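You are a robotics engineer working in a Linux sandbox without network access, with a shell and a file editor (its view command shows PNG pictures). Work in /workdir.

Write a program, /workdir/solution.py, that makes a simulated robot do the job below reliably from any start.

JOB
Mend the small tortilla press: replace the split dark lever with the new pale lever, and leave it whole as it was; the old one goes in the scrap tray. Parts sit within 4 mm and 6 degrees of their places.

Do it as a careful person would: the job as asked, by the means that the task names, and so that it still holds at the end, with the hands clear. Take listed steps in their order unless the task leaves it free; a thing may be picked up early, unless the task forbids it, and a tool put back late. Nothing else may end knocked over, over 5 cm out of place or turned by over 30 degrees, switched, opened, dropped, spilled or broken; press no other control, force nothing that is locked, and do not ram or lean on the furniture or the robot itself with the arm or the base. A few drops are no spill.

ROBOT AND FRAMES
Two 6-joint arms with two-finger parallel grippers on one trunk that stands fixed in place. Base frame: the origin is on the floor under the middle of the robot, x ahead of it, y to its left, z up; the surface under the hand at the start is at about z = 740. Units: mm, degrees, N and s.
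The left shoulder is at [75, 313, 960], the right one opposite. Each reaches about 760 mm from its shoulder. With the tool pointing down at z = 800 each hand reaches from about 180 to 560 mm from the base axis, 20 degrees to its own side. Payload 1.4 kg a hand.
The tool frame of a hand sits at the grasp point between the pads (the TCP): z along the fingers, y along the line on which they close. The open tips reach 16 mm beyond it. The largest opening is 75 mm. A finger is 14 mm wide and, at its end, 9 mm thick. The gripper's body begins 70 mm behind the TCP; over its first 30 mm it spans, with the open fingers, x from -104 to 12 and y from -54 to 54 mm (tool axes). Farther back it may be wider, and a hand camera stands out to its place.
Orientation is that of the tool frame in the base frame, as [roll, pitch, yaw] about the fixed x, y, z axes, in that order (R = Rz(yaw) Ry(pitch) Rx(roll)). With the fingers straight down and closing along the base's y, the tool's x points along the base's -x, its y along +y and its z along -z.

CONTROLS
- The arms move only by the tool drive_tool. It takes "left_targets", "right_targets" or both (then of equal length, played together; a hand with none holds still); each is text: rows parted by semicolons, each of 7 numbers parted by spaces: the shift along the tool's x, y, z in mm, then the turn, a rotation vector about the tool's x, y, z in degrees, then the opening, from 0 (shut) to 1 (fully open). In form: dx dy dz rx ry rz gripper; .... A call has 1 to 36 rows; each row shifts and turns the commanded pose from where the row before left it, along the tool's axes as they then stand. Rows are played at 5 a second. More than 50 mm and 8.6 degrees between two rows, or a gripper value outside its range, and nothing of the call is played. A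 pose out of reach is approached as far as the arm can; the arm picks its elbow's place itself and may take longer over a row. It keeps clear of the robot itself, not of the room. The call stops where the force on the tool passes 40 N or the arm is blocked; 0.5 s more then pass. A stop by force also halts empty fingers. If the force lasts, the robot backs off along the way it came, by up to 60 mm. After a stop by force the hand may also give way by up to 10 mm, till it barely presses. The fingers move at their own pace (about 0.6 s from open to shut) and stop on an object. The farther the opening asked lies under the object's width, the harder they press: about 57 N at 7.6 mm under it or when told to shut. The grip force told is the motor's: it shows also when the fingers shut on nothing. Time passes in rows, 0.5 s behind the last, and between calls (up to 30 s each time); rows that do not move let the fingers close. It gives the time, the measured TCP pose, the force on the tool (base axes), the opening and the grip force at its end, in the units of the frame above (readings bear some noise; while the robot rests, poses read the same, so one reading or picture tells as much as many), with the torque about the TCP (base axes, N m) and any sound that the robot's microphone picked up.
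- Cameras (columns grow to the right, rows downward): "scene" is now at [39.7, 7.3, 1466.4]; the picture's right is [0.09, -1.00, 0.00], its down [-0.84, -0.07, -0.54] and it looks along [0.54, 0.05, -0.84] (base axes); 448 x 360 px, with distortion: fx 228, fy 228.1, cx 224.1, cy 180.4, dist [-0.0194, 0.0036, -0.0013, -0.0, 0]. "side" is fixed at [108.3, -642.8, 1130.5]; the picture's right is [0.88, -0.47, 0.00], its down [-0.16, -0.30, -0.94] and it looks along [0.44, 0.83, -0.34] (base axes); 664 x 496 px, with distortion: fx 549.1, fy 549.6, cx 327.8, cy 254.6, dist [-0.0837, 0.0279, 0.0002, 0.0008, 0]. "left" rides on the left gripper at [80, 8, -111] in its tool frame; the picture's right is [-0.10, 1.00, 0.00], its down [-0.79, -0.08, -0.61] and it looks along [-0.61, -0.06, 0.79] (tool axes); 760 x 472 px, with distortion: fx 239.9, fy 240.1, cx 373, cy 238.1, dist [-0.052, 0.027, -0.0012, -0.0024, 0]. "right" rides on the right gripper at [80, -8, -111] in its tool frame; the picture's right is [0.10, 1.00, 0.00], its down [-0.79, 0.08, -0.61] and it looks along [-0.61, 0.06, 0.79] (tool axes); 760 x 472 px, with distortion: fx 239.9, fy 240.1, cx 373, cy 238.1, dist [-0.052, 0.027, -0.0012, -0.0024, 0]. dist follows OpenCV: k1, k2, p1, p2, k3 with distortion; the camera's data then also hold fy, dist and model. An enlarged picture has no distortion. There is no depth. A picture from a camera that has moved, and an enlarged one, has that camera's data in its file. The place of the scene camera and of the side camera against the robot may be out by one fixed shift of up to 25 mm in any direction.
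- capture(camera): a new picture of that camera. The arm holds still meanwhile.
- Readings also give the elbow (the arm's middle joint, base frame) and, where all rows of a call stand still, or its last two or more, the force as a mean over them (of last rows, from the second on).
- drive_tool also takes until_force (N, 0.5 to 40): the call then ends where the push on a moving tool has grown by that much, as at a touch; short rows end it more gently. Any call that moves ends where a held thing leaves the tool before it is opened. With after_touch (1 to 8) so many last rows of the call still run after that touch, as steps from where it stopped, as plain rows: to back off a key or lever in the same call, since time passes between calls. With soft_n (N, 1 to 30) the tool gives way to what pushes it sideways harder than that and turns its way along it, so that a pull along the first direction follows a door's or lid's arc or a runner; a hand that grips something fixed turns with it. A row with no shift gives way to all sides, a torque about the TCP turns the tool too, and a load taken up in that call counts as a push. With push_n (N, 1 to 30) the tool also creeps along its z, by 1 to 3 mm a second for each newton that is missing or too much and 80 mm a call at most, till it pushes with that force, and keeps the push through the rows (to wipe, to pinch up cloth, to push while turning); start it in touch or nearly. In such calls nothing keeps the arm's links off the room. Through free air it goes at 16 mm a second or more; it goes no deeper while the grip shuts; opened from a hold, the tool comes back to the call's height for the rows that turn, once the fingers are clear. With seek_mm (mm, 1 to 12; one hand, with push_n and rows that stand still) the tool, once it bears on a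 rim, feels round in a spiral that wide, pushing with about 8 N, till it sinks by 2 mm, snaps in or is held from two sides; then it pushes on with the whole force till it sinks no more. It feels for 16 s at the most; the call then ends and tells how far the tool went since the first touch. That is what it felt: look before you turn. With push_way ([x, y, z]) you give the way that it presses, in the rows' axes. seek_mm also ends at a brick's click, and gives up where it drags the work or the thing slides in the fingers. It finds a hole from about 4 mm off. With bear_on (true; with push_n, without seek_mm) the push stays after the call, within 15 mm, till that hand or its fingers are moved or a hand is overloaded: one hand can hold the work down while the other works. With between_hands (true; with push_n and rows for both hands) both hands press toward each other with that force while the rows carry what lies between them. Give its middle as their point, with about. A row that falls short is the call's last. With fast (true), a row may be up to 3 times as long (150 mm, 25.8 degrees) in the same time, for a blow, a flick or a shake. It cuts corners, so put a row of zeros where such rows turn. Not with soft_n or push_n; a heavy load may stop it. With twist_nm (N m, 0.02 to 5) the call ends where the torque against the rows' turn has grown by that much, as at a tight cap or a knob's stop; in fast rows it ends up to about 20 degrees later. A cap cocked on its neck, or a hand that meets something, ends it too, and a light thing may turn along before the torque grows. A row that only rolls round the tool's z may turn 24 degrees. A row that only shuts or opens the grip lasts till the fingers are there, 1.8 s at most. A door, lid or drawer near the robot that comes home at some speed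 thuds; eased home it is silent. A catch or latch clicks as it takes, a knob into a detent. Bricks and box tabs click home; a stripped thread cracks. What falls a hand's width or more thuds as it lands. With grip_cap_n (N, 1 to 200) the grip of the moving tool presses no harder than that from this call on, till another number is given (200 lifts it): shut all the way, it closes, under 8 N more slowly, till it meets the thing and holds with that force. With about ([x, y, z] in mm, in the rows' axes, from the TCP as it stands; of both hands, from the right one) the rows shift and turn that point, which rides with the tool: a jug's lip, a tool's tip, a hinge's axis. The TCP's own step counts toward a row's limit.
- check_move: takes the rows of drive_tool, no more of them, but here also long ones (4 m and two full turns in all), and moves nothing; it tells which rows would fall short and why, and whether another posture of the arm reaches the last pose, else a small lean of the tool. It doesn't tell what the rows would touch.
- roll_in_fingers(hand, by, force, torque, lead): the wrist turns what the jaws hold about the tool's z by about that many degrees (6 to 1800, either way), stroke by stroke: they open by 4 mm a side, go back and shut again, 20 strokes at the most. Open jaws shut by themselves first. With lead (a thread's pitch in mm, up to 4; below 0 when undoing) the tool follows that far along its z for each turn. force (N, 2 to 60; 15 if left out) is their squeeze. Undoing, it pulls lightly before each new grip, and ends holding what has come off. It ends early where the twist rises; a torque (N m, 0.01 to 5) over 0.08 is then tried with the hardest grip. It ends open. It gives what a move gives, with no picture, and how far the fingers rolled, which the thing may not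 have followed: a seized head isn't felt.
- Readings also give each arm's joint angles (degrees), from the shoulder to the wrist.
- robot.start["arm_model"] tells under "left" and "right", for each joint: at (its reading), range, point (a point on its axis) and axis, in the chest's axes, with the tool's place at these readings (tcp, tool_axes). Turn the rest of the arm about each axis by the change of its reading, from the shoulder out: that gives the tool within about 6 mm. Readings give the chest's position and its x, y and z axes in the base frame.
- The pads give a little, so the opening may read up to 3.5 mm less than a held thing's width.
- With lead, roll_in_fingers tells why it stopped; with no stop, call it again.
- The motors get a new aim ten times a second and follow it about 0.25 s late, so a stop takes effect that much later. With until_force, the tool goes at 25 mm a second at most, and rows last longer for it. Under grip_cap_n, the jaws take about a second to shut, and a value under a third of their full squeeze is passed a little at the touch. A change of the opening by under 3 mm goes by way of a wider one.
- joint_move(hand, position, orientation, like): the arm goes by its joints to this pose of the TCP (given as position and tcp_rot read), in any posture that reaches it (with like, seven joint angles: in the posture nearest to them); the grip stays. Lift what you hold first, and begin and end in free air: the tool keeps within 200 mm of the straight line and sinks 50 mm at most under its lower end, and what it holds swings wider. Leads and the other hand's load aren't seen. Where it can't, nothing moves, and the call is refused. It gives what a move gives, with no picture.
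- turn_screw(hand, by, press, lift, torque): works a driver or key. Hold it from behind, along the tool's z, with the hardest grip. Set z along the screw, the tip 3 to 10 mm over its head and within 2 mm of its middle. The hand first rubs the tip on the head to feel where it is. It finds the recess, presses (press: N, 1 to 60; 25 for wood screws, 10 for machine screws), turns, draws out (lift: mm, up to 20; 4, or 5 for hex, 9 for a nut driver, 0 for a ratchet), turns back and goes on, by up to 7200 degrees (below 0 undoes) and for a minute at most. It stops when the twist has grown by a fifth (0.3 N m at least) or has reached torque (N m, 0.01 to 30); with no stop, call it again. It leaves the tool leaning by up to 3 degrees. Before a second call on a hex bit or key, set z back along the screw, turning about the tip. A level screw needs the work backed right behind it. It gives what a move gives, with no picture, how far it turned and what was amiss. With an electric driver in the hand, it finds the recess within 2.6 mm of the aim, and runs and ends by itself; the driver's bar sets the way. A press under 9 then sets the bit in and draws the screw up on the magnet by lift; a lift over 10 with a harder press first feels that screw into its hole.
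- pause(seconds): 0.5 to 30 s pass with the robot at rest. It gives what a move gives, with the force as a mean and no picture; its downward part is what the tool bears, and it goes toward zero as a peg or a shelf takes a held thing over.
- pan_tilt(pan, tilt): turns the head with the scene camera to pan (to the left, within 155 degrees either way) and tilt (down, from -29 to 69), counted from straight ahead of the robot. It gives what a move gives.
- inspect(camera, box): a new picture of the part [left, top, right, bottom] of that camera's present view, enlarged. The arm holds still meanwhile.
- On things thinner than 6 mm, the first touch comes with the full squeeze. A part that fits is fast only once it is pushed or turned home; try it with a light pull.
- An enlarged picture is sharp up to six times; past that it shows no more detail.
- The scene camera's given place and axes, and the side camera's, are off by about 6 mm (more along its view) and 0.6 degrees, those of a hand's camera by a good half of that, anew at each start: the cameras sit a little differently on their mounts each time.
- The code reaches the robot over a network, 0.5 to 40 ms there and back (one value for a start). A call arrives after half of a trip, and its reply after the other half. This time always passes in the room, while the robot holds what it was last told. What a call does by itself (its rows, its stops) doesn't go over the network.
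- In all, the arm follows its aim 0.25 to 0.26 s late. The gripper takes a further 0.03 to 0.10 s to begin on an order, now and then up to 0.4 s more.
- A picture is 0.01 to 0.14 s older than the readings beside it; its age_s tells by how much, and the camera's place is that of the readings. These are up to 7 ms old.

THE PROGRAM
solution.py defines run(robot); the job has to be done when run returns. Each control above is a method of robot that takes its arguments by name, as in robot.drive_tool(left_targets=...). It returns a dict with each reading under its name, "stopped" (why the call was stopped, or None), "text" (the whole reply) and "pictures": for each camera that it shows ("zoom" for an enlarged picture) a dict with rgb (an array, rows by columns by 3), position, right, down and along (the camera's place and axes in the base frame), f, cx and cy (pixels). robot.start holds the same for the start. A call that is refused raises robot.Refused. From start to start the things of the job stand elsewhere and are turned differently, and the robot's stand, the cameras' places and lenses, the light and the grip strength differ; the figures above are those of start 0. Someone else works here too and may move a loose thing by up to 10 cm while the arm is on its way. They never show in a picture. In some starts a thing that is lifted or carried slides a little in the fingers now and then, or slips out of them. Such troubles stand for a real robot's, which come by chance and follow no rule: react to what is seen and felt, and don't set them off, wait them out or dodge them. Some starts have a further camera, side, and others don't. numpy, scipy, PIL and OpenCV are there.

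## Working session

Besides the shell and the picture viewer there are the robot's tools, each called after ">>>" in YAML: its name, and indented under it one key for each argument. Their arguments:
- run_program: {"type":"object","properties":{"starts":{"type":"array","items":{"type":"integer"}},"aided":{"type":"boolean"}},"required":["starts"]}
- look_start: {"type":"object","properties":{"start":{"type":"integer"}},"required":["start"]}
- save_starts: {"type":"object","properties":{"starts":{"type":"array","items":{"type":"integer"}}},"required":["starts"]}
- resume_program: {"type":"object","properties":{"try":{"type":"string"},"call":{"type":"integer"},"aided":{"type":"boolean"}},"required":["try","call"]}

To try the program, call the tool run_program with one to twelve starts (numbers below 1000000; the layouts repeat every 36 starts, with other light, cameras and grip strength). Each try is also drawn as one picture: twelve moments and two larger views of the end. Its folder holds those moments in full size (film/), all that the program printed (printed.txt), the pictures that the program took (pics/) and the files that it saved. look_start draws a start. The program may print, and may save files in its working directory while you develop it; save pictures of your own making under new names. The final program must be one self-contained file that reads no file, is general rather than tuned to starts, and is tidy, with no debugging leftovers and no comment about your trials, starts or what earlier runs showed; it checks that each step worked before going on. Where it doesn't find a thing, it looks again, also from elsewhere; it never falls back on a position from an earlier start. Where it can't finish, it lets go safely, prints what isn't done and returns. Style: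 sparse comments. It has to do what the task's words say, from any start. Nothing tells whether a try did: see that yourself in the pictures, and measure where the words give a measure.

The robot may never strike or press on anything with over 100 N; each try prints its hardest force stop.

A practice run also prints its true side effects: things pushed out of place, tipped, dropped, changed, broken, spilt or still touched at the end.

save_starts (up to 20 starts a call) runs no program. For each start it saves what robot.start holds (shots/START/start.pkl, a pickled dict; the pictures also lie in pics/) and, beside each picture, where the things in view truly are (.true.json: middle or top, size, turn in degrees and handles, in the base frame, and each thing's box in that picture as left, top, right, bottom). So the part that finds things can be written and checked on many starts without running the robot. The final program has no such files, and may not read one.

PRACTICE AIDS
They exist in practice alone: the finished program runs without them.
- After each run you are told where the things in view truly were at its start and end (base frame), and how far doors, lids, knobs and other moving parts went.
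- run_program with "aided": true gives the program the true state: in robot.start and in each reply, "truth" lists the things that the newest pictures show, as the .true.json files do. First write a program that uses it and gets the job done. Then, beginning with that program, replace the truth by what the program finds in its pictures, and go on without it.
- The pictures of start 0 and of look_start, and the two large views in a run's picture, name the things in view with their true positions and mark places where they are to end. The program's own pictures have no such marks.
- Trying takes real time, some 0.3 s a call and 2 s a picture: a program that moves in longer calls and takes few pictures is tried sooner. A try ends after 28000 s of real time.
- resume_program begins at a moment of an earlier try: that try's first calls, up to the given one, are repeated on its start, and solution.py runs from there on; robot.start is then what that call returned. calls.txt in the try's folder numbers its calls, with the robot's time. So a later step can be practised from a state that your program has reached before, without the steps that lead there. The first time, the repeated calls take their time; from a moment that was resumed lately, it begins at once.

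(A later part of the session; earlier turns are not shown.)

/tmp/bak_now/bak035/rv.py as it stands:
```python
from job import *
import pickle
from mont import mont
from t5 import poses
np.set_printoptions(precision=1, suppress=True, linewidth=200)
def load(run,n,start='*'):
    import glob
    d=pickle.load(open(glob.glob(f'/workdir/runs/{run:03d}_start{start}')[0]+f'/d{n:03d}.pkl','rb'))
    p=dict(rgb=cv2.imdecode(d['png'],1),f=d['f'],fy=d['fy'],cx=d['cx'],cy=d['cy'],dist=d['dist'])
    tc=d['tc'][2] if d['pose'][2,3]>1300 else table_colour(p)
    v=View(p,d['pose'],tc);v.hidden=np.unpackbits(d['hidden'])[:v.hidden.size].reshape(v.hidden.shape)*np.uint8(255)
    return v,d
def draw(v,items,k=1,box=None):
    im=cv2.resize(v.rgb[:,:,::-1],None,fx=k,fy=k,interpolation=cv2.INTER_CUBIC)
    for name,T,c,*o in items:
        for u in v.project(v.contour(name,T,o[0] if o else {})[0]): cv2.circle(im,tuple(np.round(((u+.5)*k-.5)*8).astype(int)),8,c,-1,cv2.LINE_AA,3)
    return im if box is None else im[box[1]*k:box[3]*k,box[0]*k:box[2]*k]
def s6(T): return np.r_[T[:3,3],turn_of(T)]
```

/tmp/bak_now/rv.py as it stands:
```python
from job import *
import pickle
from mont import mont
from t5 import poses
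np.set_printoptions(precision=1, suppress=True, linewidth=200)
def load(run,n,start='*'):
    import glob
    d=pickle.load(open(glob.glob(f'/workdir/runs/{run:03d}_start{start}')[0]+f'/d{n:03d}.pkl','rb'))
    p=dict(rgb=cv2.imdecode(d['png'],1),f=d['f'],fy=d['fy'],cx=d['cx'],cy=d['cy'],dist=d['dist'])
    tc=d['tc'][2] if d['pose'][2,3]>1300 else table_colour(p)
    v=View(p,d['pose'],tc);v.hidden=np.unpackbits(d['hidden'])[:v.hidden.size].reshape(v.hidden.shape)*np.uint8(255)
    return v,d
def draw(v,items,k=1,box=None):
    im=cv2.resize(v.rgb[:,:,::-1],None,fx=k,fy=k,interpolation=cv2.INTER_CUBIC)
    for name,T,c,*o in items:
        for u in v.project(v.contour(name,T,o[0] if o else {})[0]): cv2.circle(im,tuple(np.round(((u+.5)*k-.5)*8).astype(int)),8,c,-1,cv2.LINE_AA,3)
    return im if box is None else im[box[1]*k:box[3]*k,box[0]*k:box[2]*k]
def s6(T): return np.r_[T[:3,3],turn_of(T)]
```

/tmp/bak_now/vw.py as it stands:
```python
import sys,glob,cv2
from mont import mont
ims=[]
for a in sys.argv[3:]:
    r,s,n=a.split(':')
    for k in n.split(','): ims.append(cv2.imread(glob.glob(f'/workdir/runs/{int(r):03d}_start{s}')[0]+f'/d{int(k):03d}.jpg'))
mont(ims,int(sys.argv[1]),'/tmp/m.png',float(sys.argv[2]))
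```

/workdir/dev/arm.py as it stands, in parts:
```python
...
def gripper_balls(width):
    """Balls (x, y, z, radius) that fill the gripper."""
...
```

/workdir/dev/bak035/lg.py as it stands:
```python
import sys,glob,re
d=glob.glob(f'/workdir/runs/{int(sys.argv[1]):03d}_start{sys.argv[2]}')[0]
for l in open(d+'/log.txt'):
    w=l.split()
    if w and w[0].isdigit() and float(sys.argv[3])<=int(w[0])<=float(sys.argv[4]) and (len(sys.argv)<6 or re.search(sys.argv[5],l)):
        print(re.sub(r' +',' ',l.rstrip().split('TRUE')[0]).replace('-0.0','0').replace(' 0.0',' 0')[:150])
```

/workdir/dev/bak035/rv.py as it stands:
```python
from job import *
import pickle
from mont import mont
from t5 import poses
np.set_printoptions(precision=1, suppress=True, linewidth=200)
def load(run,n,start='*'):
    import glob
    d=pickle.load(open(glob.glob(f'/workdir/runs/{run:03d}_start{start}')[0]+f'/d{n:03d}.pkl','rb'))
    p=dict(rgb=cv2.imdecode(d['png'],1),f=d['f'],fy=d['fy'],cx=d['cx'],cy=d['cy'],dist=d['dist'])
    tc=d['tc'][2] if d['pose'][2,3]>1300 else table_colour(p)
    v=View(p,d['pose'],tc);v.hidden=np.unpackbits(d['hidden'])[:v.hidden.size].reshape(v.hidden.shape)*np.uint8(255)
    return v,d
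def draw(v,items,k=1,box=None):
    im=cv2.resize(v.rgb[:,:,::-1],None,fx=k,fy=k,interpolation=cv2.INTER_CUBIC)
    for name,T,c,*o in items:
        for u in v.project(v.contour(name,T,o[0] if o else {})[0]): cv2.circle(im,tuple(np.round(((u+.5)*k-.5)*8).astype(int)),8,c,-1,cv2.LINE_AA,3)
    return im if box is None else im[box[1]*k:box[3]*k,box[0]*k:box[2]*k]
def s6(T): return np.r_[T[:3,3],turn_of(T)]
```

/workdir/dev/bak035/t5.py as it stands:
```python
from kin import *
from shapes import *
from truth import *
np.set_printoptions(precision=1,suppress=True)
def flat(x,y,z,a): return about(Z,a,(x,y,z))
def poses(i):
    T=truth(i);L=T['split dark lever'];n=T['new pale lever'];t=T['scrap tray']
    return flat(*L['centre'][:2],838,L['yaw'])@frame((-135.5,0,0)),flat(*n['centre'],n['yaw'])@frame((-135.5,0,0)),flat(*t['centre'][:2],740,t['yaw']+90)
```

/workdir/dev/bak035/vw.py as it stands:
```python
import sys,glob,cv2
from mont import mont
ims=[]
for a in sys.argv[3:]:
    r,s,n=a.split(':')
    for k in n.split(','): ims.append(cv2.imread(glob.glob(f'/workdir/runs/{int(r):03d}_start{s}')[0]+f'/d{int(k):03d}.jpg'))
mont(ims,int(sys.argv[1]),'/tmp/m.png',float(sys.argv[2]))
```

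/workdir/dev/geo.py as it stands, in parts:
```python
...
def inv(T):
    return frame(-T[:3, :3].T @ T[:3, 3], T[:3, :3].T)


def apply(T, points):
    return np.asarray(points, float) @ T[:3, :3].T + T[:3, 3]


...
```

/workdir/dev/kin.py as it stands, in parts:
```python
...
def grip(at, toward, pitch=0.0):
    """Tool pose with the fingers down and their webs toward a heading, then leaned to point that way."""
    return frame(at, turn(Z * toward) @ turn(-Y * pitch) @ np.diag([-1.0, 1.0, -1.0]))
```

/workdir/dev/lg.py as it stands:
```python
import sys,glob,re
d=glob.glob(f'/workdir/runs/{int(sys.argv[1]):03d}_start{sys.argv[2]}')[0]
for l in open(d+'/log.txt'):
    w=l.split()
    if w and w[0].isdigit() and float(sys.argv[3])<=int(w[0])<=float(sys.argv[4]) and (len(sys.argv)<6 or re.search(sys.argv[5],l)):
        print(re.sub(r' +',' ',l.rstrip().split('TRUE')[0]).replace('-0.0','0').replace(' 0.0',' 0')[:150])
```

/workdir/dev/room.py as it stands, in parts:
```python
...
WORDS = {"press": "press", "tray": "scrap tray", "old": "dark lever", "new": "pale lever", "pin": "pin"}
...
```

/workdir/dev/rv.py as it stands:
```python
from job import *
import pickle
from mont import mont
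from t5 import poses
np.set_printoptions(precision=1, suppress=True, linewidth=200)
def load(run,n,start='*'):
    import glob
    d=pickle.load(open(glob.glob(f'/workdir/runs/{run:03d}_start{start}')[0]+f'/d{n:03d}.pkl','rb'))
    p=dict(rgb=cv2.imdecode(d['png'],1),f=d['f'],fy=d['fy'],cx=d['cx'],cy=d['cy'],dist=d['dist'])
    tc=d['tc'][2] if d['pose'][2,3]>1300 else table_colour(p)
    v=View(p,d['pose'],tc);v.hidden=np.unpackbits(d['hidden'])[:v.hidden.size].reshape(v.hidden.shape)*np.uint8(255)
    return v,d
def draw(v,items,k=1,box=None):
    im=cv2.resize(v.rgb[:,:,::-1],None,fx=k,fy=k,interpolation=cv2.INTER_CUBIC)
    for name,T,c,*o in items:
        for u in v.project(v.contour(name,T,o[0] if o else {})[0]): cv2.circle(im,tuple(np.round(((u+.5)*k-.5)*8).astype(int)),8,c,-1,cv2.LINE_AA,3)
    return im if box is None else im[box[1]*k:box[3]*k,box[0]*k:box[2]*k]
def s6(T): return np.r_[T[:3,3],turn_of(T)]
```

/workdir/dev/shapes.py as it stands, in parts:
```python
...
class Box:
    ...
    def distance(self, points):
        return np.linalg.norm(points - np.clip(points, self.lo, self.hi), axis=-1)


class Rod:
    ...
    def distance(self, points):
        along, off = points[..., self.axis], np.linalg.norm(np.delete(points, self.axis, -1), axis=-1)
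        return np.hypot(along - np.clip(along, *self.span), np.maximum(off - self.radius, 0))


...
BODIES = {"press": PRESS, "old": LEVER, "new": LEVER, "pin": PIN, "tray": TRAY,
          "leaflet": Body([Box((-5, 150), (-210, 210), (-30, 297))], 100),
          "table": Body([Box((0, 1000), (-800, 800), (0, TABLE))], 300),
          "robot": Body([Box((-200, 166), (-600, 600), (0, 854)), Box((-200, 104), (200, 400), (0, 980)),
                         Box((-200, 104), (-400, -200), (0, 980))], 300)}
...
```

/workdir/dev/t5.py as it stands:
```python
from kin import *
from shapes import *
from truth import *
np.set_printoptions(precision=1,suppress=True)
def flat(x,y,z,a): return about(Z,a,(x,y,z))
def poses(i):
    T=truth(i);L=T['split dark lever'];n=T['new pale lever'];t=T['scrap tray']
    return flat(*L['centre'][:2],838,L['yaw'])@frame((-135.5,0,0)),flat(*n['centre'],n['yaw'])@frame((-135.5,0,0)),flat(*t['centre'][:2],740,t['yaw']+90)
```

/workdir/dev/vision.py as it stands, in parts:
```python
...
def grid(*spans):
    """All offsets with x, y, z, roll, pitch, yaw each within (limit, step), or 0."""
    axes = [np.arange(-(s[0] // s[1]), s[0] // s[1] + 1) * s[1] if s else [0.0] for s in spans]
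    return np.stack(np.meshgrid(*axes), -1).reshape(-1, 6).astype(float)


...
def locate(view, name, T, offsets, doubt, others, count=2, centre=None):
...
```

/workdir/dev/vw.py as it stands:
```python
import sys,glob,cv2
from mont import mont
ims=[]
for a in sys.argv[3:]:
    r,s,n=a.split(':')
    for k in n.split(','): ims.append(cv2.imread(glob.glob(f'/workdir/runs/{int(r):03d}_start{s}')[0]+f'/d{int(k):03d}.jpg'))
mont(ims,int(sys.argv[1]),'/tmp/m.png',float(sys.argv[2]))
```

>>> run_program:
  starts: [192,193,194,195,196,197,198,199,200,201,202,203]
  aided: true

```text
start 192: the program ran to its end; ended at 345 s after 204 calls; force stops 0; side effects: none; picture: runs/046_start192/film.png
truly, at the start (base frame, mm): small tortilla press middle [369.0, 54.0, 798.0], turned -89.0 degrees; new pale lever middle [418.0, -159.0, 754.0], turned -171.0 degrees; red-knobbed pivot pin middle [358.0, 174.0, 838.0], turned -89.0 degrees; split dark lever middle [370.0, 39.0, 838.0], turned -89.0 degrees; mend tray top [412.0, -300.0, 744.0], turned -90.0 degrees; small tortilla press lid middle [367.0, 62.0, 797.0], turned to -0.0 degrees (shut 0.0, open 105.0); scrap tray middle [412.0, -300.0, 757.0], turned -90.0 degrees
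truly, at the end (base frame, mm): small tortilla press middle [369.0, 54.0, 798.0], turned -89.0 degrees; new pale lever middle [369.0, 38.0, 838.0], turned -89.0 degrees; red-knobbed pivot pin middle [358.0, 174.0, 838.0], turned -89.0 degrees; split dark lever middle [413.0, -302.0, 758.0], turned 180.0 degrees; mend tray top [412.0, -300.0, 744.0], turned -90.0 degrees; scrap tray middle [412.0, -300.0, 757.0], turned -90.0 degrees; small tortilla press lid middle [367.0, 62.0, 797.0], turned to -0.0 degrees (shut 0.0, open 105.0)
truly, parts that move: small tortilla press lid turns from 0 (shut) to 105 (open) degrees: -0 at the start, -0 to -0 on the way, -0 at the end
Done: the pale lever is pinned in the press and the dark one lies in the scrap tray.

start 193: the program ran to its end; ended at 530 s after 299 calls; force stops 0; side effects: none; picture: runs/046_start193/film.png
truly, at the start (base frame, mm): small tortilla press middle [537.0, 56.0, 798.0], turned -72.0 degrees; new pale lever middle [511.0, -180.0, 754.0], turned 172.0 degrees; red-knobbed pivot pin middle [493.0, 168.0, 838.0], turned -72.0 degrees; split dark lever middle [542.0, 41.0, 838.0], turned -72.0 degrees; mend tray top [512.0, -300.0, 744.0], turned -90.0 degrees; small tortilla press lid middle [533.0, 63.0, 797.0], turned to -0.0 degrees (shut 0.0, open 105.0); scrap tray middle [512.0, -300.0, 757.0], turned -90.0 degrees
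truly, at the end (base frame, mm): small tortilla press middle [537.0, 56.0, 798.0], turned -72.0 degrees; new pale lever middle [542.0, 41.0, 838.0], turned -73.0 degrees; red-knobbed pivot pin middle [493.0, 168.0, 838.0], turned -72.0 degrees; split dark lever middle [513.0, -300.0, 758.0], turned 180.0 degrees; mend tray top [512.0, -300.0, 744.0], turned -90.0 degrees; scrap tray middle [512.0, -300.0, 757.0], turned -90.0 degrees
truly, parts that move: small tortilla press lid turns from 0 (shut) to 105 (open) degrees: -0 at the start, -0 to -0 on the way, -0 at the end
t153 grasp Setback: the dark lever isn't where it was.
Done: the pale lever is pinned in the press and the dark one lies in the scrap tray.

start 194: the program ran to its end; ended at 339 s after 191 calls; force stops 0; side effects: none; picture: runs/046_start194/film.png
truly, at the start (base frame, mm): small tortilla press middle [434.0, 12.0, 798.0], turned -83.0 degrees; new pale lever middle [424.0, -182.0, 754.0], turned -3.0 degrees; red-knobbed pivot pin middle [410.0, 130.0, 838.0], turned -83.0 degrees; split dark lever middle [436.0, -3.0, 838.0], turned -83.0 degrees; mend tray top [412.0, -300.0, 744.0], turned -90.0 degrees; small tortilla press lid middle [431.0, 20.0, 797.0], turned to -0.0 degrees (shut 0.0, open 105.0); scrap tray middle [412.0, -300.0, 757.0], turned -90.0 degrees
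truly, at the end (base frame, mm): small tortilla press middle [434.0, 12.0, 798.0], turned -83.0 degrees; new pale lever middle [437.0, -4.0, 838.0], turned -83.0 degrees; red-knobbed pivot pin middle [411.0, 130.0, 838.0], turned -83.0 degrees; split dark lever middle [412.0, -302.0, 758.0], turned 180.0 degrees; mend tray top [412.0, -300.0, 744.0], turned -90.0 degrees; scrap tray middle [412.0, -300.0, 757.0], turned -90.0 degrees
truly, parts that move: small tortilla press lid turns from 0 (shut) to 105 (open) degrees: -0 at the start, -0 to -0 on the way, -0 at the end
Done: the pale lever is pinned in the press and the dark one lies in the scrap tray.

start 195: the program ran to its end; ended at 369 s after 205 calls; force stops 0; side effects: none; picture: runs/046_start195/film.png
truly, at the start (base frame, mm): small tortilla press middle [509.0, 171.0, 798.0], turned -112.0 degrees; new pale lever middle [498.0, -50.0, 754.0], turned 5.0 degrees; red-knobbed pivot pin middle [546.0, 285.0, 838.0], turned -112.0 degrees; split dark lever middle [504.0, 156.0, 838.0], turned -112.0 degrees; mend tray top [512.0, -200.0, 744.0], turned -90.0 degrees; scrap tray middle [512.0, -200.0, 757.0], turned -90.0 degrees; small tortilla press lid middle [510.0, 179.0, 797.0], turned to -0.0 degrees (shut 0.0, open 105.0)
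truly, at the end (base frame, mm): small tortilla press middle [509.0, 171.0, 798.0], turned -112.0 degrees; new pale lever middle [505.0, 156.0, 838.0], turned -111.0 degrees; red-knobbed pivot pin middle [546.0, 285.0, 838.0], turned -112.0 degrees; split dark lever middle [514.0, -201.0, 758.0], turned -1.0 degrees; mend tray top [512.0, -200.0, 744.0], turned -90.0 degrees; small tortilla press lid middle [510.0, 179.0, 797.0], turned to -0.0 degrees (shut 0.0, open 105.0)
truly, parts that move: small tortilla press lid turns from 0 (shut) to 105 (open) degrees: -0 at the start, -0 to -0 on the way, -0 at the end
Done: the pale lever is pinned in the press and the dark one lies in the scrap tray.

start 196: the program ran to its end; ended at 496 s after 301 calls; force stops 0; side effects: none; picture: runs/046_start196/film.png
truly, at the start (base frame, mm): small tortilla press middle [416.0, 170.0, 798.0], turned -93.0 degrees; new pale lever middle [521.0, -22.0, 754.0], turned -179.0 degrees; red-knobbed pivot pin middle [414.0, 290.0, 838.0], turned -93.0 degrees; split dark lever middle [415.0, 154.0, 838.0], turned -93.0 degrees; mend tray top [462.0, -150.0, 744.0], turned -90.0 degrees; small tortilla press lid middle [414.0, 178.0, 797.0], turned to -0.0 degrees (shut 0.0, open 105.0); scrap tray middle [462.0, -150.0, 757.0], turned -90.0 degrees
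truly, at the end (base frame, mm): small tortilla press middle [416.0, 170.0, 798.0], turned -93.0 degrees; new pale lever middle [416.0, 154.0, 838.0], turned -93.0 degrees; red-knobbed pivot pin middle [414.0, 290.0, 838.0], turned -93.0 degrees; split dark lever middle [467.0, -148.0, 758.0], turned 0.0 degrees; mend tray top [462.0, -150.0, 744.0], turned -90.0 degrees; small tortilla press lid middle [414.0, 178.0, 797.0], turned to -0.0 degrees (shut 0.0, open 105.0); scrap tray middle [462.0, -150.0, 757.0], turned -90.0 degrees
truly, parts that move: small tortilla press lid turns from 0 (shut) to 105 (open) degrees: -0 at the start, -0 to -0 on the way, -0 at the end
Done: the pale lever is pinned in the press and the dark one lies in the scrap tray.

start 197: the program ran to its end; ended at 558 s after 313 calls; force stops 0; side effects: none; picture: runs/046_start197/film.png
truly, at the start (base frame, mm): small tortilla press middle [472.0, 144.0, 798.0], turned -78.0 degrees; new pale lever middle [475.0, -75.0, 754.0], turned -8.0 degrees; red-knobbed pivot pin middle [439.0, 259.0, 838.0], turned -78.0 degrees; split dark lever middle [475.0, 129.0, 838.0], turned -78.0 degrees; mend tray top [512.0, -200.0, 744.0], turned -90.0 degrees; small tortilla press lid middle [468.0, 151.0, 797.0], turned to -0.0 degrees (shut 0.0, open 105.0); scrap tray middle [512.0, -200.0, 757.0], turned -90.0 degrees
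truly, at the end (base frame, mm): small tortilla press middle [472.0, 144.0, 798.0], turned -78.0 degrees; new pale lever middle [476.0, 129.0, 838.0], turned -78.0 degrees; red-knobbed pivot pin middle [440.0, 260.0, 838.0], turned -78.0 degrees; split dark lever middle [518.0, -198.0, 758.0], turned 0.0 degrees; mend tray top [512.0, -200.0, 744.0], turned -90.0 degrees; small tortilla press lid middle [468.0, 151.0, 797.0], turned to -0.0 degrees (shut 0.0, open 105.0)
truly, parts that move: small tortilla press lid turns from 0 (shut) to 105 (open) degrees: -0 at the start, -0 to -0 on the way, -0 at the end
t189 grasp Setback: the hand doesn't get to the dark lever.
t256 grasp Setback: the hand doesn't get to the dark lever.
Done: the pale lever is pinned in the press and the dark one lies in the scrap tray.

start 198: the program ran to its end; ended at 436 s after 253 calls; force stops 0; side effects: none; picture: runs/046_start198/film.png
truly, at the start (base frame, mm): small tortilla press middle [533.0, 69.0, 798.0], turned -50.0 degrees; new pale lever middle [547.0, -141.0, 754.0], turned 6.0 degrees; red-knobbed pivot pin middle [449.0, 155.0, 838.0], turned -50.0 degrees; split dark lever middle [543.0, 57.0, 838.0], turned -50.0 degrees; mend tray top [512.0, -250.0, 744.0], turned -90.0 degrees; small tortilla press lid middle [526.0, 74.0, 797.0], turned to -0.0 degrees (shut 0.0, open 105.0); scrap tray middle [512.0, -250.0, 757.0], turned -90.0 degrees
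truly, at the end (base frame, mm): small tortilla press middle [533.0, 69.0, 798.0], turned -50.0 degrees; new pale lever middle [544.0, 57.0, 838.0], turned -50.0 degrees; red-knobbed pivot pin middle [449.0, 155.0, 838.0], turned -50.0 degrees; split dark lever middle [515.0, -251.0, 758.0], turned -180.0 degrees; mend tray top [512.0, -250.0, 744.0], turned -90.0 degrees; scrap tray middle [512.0, -250.0, 757.0], turned -90.0 degrees
truly, parts that move: small tortilla press lid turns from 0 (shut) to 105 (open) degrees: -0 at the start, -0 to -0 on the way, -0 at the end
Done: the pale lever is pinned in the press and the dark one lies in the scrap tray.

start 199: the program ran to its end; ended at 366 s after 197 calls; force stops 0; side effects: none; picture: runs/046_start199/film.png
truly, at the start (base frame, mm): small tortilla press middle [438.0, 68.0, 798.0], turned -84.0 degrees; new pale lever middle [252.0, -33.0, 754.0], turned -75.0 degrees; red-knobbed pivot pin middle [416.0, 187.0, 838.0], turned -84.0 degrees; split dark lever middle [439.0, 53.0, 838.0], turned -84.0 degrees; mend tray top [362.0, -300.0, 744.0], turned -90.0 degrees; small tortilla press lid middle [435.0, 76.0, 797.0], turned to -0.0 degrees (shut 0.0, open 105.0); scrap tray middle [362.0, -300.0, 757.0], turned -90.0 degrees; leaflet middle [672.0, 2.0, 873.0], turned -85.0 degrees
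truly, at the end (base frame, mm): small tortilla press middle [438.0, 68.0, 798.0], turned -84.0 degrees; new pale lever middle [440.0, 53.0, 838.0], turned -84.0 degrees; red-knobbed pivot pin middle [416.0, 187.0, 838.0], turned -84.0 degrees; split dark lever middle [359.0, -299.0, 758.0], turned -180.0 degrees; mend tray top [362.0, -300.0, 744.0], turned -90.0 degrees; scrap tray middle [362.0, -300.0, 757.0], turned -90.0 degrees
truly, parts that move: small tortilla press lid turns from 0 (shut) to 105 (open) degrees: -0 at the start, -0 to -0 on the way, -0 at the end
Done: the pale lever is pinned in the press and the dark one lies in the scrap tray.

start 200: the program ran to its end; ended at 379 s after 203 calls; force stops 0; side effects: none; picture: runs/046_start200/film.png
truly, at the start (base frame, mm): small tortilla press middle [371.0, 204.0, 798.0], turned -147.0 degrees; new pale lever middle [397.0, -60.0, 754.0], turned -9.0 degrees; red-knobbed pivot pin middle [467.0, 276.0, 838.0], turned -147.0 degrees; split dark lever middle [358.0, 195.0, 838.0], turned -147.0 degrees; mend tray top [362.0, -200.0, 744.0], turned -90.0 degrees; small tortilla press lid middle [376.0, 210.0, 797.0], turned to -0.0 degrees (shut 0.0, open 105.0); scrap tray middle [362.0, -200.0, 757.0], turned -90.0 degrees
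truly, at the end (base frame, mm): small tortilla press middle [371.0, 204.0, 798.0], turned -147.0 degrees; new pale lever middle [357.0, 196.0, 838.0], turned -147.0 degrees; red-knobbed pivot pin middle [467.0, 276.0, 838.0], turned -147.0 degrees; split dark lever middle [358.0, -199.0, 758.0], turned 180.0 degrees; mend tray top [362.0, -200.0, 744.0], turned -90.0 degrees; small tortilla press lid middle [376.0, 210.0, 797.0], turned to -0.0 degrees (shut 0.0, open 105.0); scrap tray middle [362.0, -200.0, 757.0], turned -90.0 degrees
truly, parts that move: small tortilla press lid turns from 0 (shut) to 105 (open) degrees: -0 at the start, -0 to -0 on the way, -0 at the end
Done: the pale lever is pinned in the press and the dark one lies in the scrap tray.

start 201: the program ran to its end; ended at 535 s after 291 calls; force stops 0; side effects: none; picture: runs/046_start201/film.png
truly, at the start (base frame, mm): small tortilla press middle [500.0, 98.0, 798.0], turned -42.0 degrees; new pale lever middle [513.0, -102.0, 754.0], turned 0.0 degrees; red-knobbed pivot pin middle [406.0, 173.0, 838.0], turned -42.0 degrees; split dark lever middle [512.0, 88.0, 838.0], turned -42.0 degrees; mend tray top [462.0, -250.0, 744.0], turned -90.0 degrees; small tortilla press lid middle [493.0, 102.0, 797.0], turned to -0.0 degrees (shut 0.0, open 105.0); scrap tray middle [462.0, -250.0, 757.0], turned -90.0 degrees
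truly, at the end (base frame, mm): small tortilla press middle [501.0, 98.0, 798.0], turned -42.0 degrees; new pale lever middle [513.0, 89.0, 838.0], turned -42.0 degrees; red-knobbed pivot pin middle [406.0, 173.0, 838.0], turned -42.0 degrees; split dark lever middle [465.0, -257.0, 758.0], turned -179.0 degrees; mend tray top [462.0, -250.0, 744.0], turned -90.0 degrees; scrap tray middle [462.0, -250.0, 757.0], turned -90.0 degrees
truly, parts that move: small tortilla press lid turns from 0 (shut) to 105 (open) degrees: -0 at the start, -0 to -0 on the way, -0 at the end
t225 seat Setback: the left arm fell short: stopped in row 9 (left hand): the held thing left the tool; the commanded pose is now the measured one.
Done: the pale lever is pinned in the press and the dark one lies in the scrap tray.

start 202: the program ran to its end; ended at 424 s after 228 calls; force stops 0; side effects: none; picture: runs/046_start202/film.png
truly, at the start (base frame, mm): small tortilla press middle [519.0, 76.0, 798.0], turned -124.0 degrees; new pale lever middle [540.0, -161.0, 754.0], turned 2.0 degrees; red-knobbed pivot pin middle [579.0, 180.0, 838.0], turned -124.0 degrees; split dark lever middle [510.0, 63.0, 838.0], turned -124.0 degrees; mend tray top [512.0, -250.0, 744.0], turned -90.0 degrees; small tortilla press lid middle [522.0, 83.0, 797.0], turned to -0.0 degrees (shut 0.0, open 105.0); scrap tray middle [512.0, -250.0, 757.0], turned -90.0 degrees
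truly, at the end (base frame, mm): small tortilla press middle [497.0, 88.0, 798.0], turned -125.0 degrees; new pale lever middle [488.0, 75.0, 838.0], turned -124.0 degrees; red-knobbed pivot pin middle [558.0, 192.0, 838.0], turned -124.0 degrees; split dark lever middle [511.0, -248.0, 758.0], turned -179.0 degrees; mend tray top [512.0, -249.0, 744.0], turned -90.0 degrees; scrap tray middle [512.0, -249.0, 757.0], turned -90.0 degrees
truly, parts that move: small tortilla press lid turns from 0 (shut) to 105 (open) degrees: -0 at the start, -0 to 1.5 on the way, -0 at the end
Done: the pale lever is pinned in the press and the dark one lies in the scrap tray.

start 203: the program ran to its end; ended at 313 s after 184 calls; force stops 0; side effects: none; picture: runs/046_start203/film.png
truly, at the start (base frame, mm): small tortilla press middle [525.0, 213.0, 798.0], turned -84.0 degrees; new pale lever middle [434.0, -43.0, 754.0], turned 0.0 degrees; red-knobbed pivot pin middle [504.0, 331.0, 838.0], turned -84.0 degrees; split dark lever middle [526.0, 197.0, 838.0], turned -84.0 degrees; mend tray top [462.0, -150.0, 744.0], turned -90.0 degrees; small tortilla press lid middle [522.0, 220.0, 797.0], turned to -0.0 degrees (shut 0.0, open 105.0); scrap tray middle [462.0, -150.0, 757.0], turned -90.0 degrees
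truly, at the end (base frame, mm): small tortilla press middle [525.0, 213.0, 798.0], turned -84.0 degrees; new pale lever middle [527.0, 197.0, 838.0], turned -84.0 degrees; red-knobbed pivot pin middle [504.0, 331.0, 838.0], turned -84.0 degrees; split dark lever middle [465.0, -150.0, 758.0], turned 1.0 degrees; mend tray top [462.0, -150.0, 744.0], turned -90.0 degrees; small tortilla press lid middle [522.0, 220.0, 797.0], turned to -0.0 degrees (shut 0.0, open 105.0)
truly, parts that move: small tortilla press lid turns from 0 (shut) to 105 (open) degrees: -0 at the start, -0 to -0 on the way, -0 at the end
Done: the pale lever is pinned in the press and the dark one lies in the scrap tray.
```

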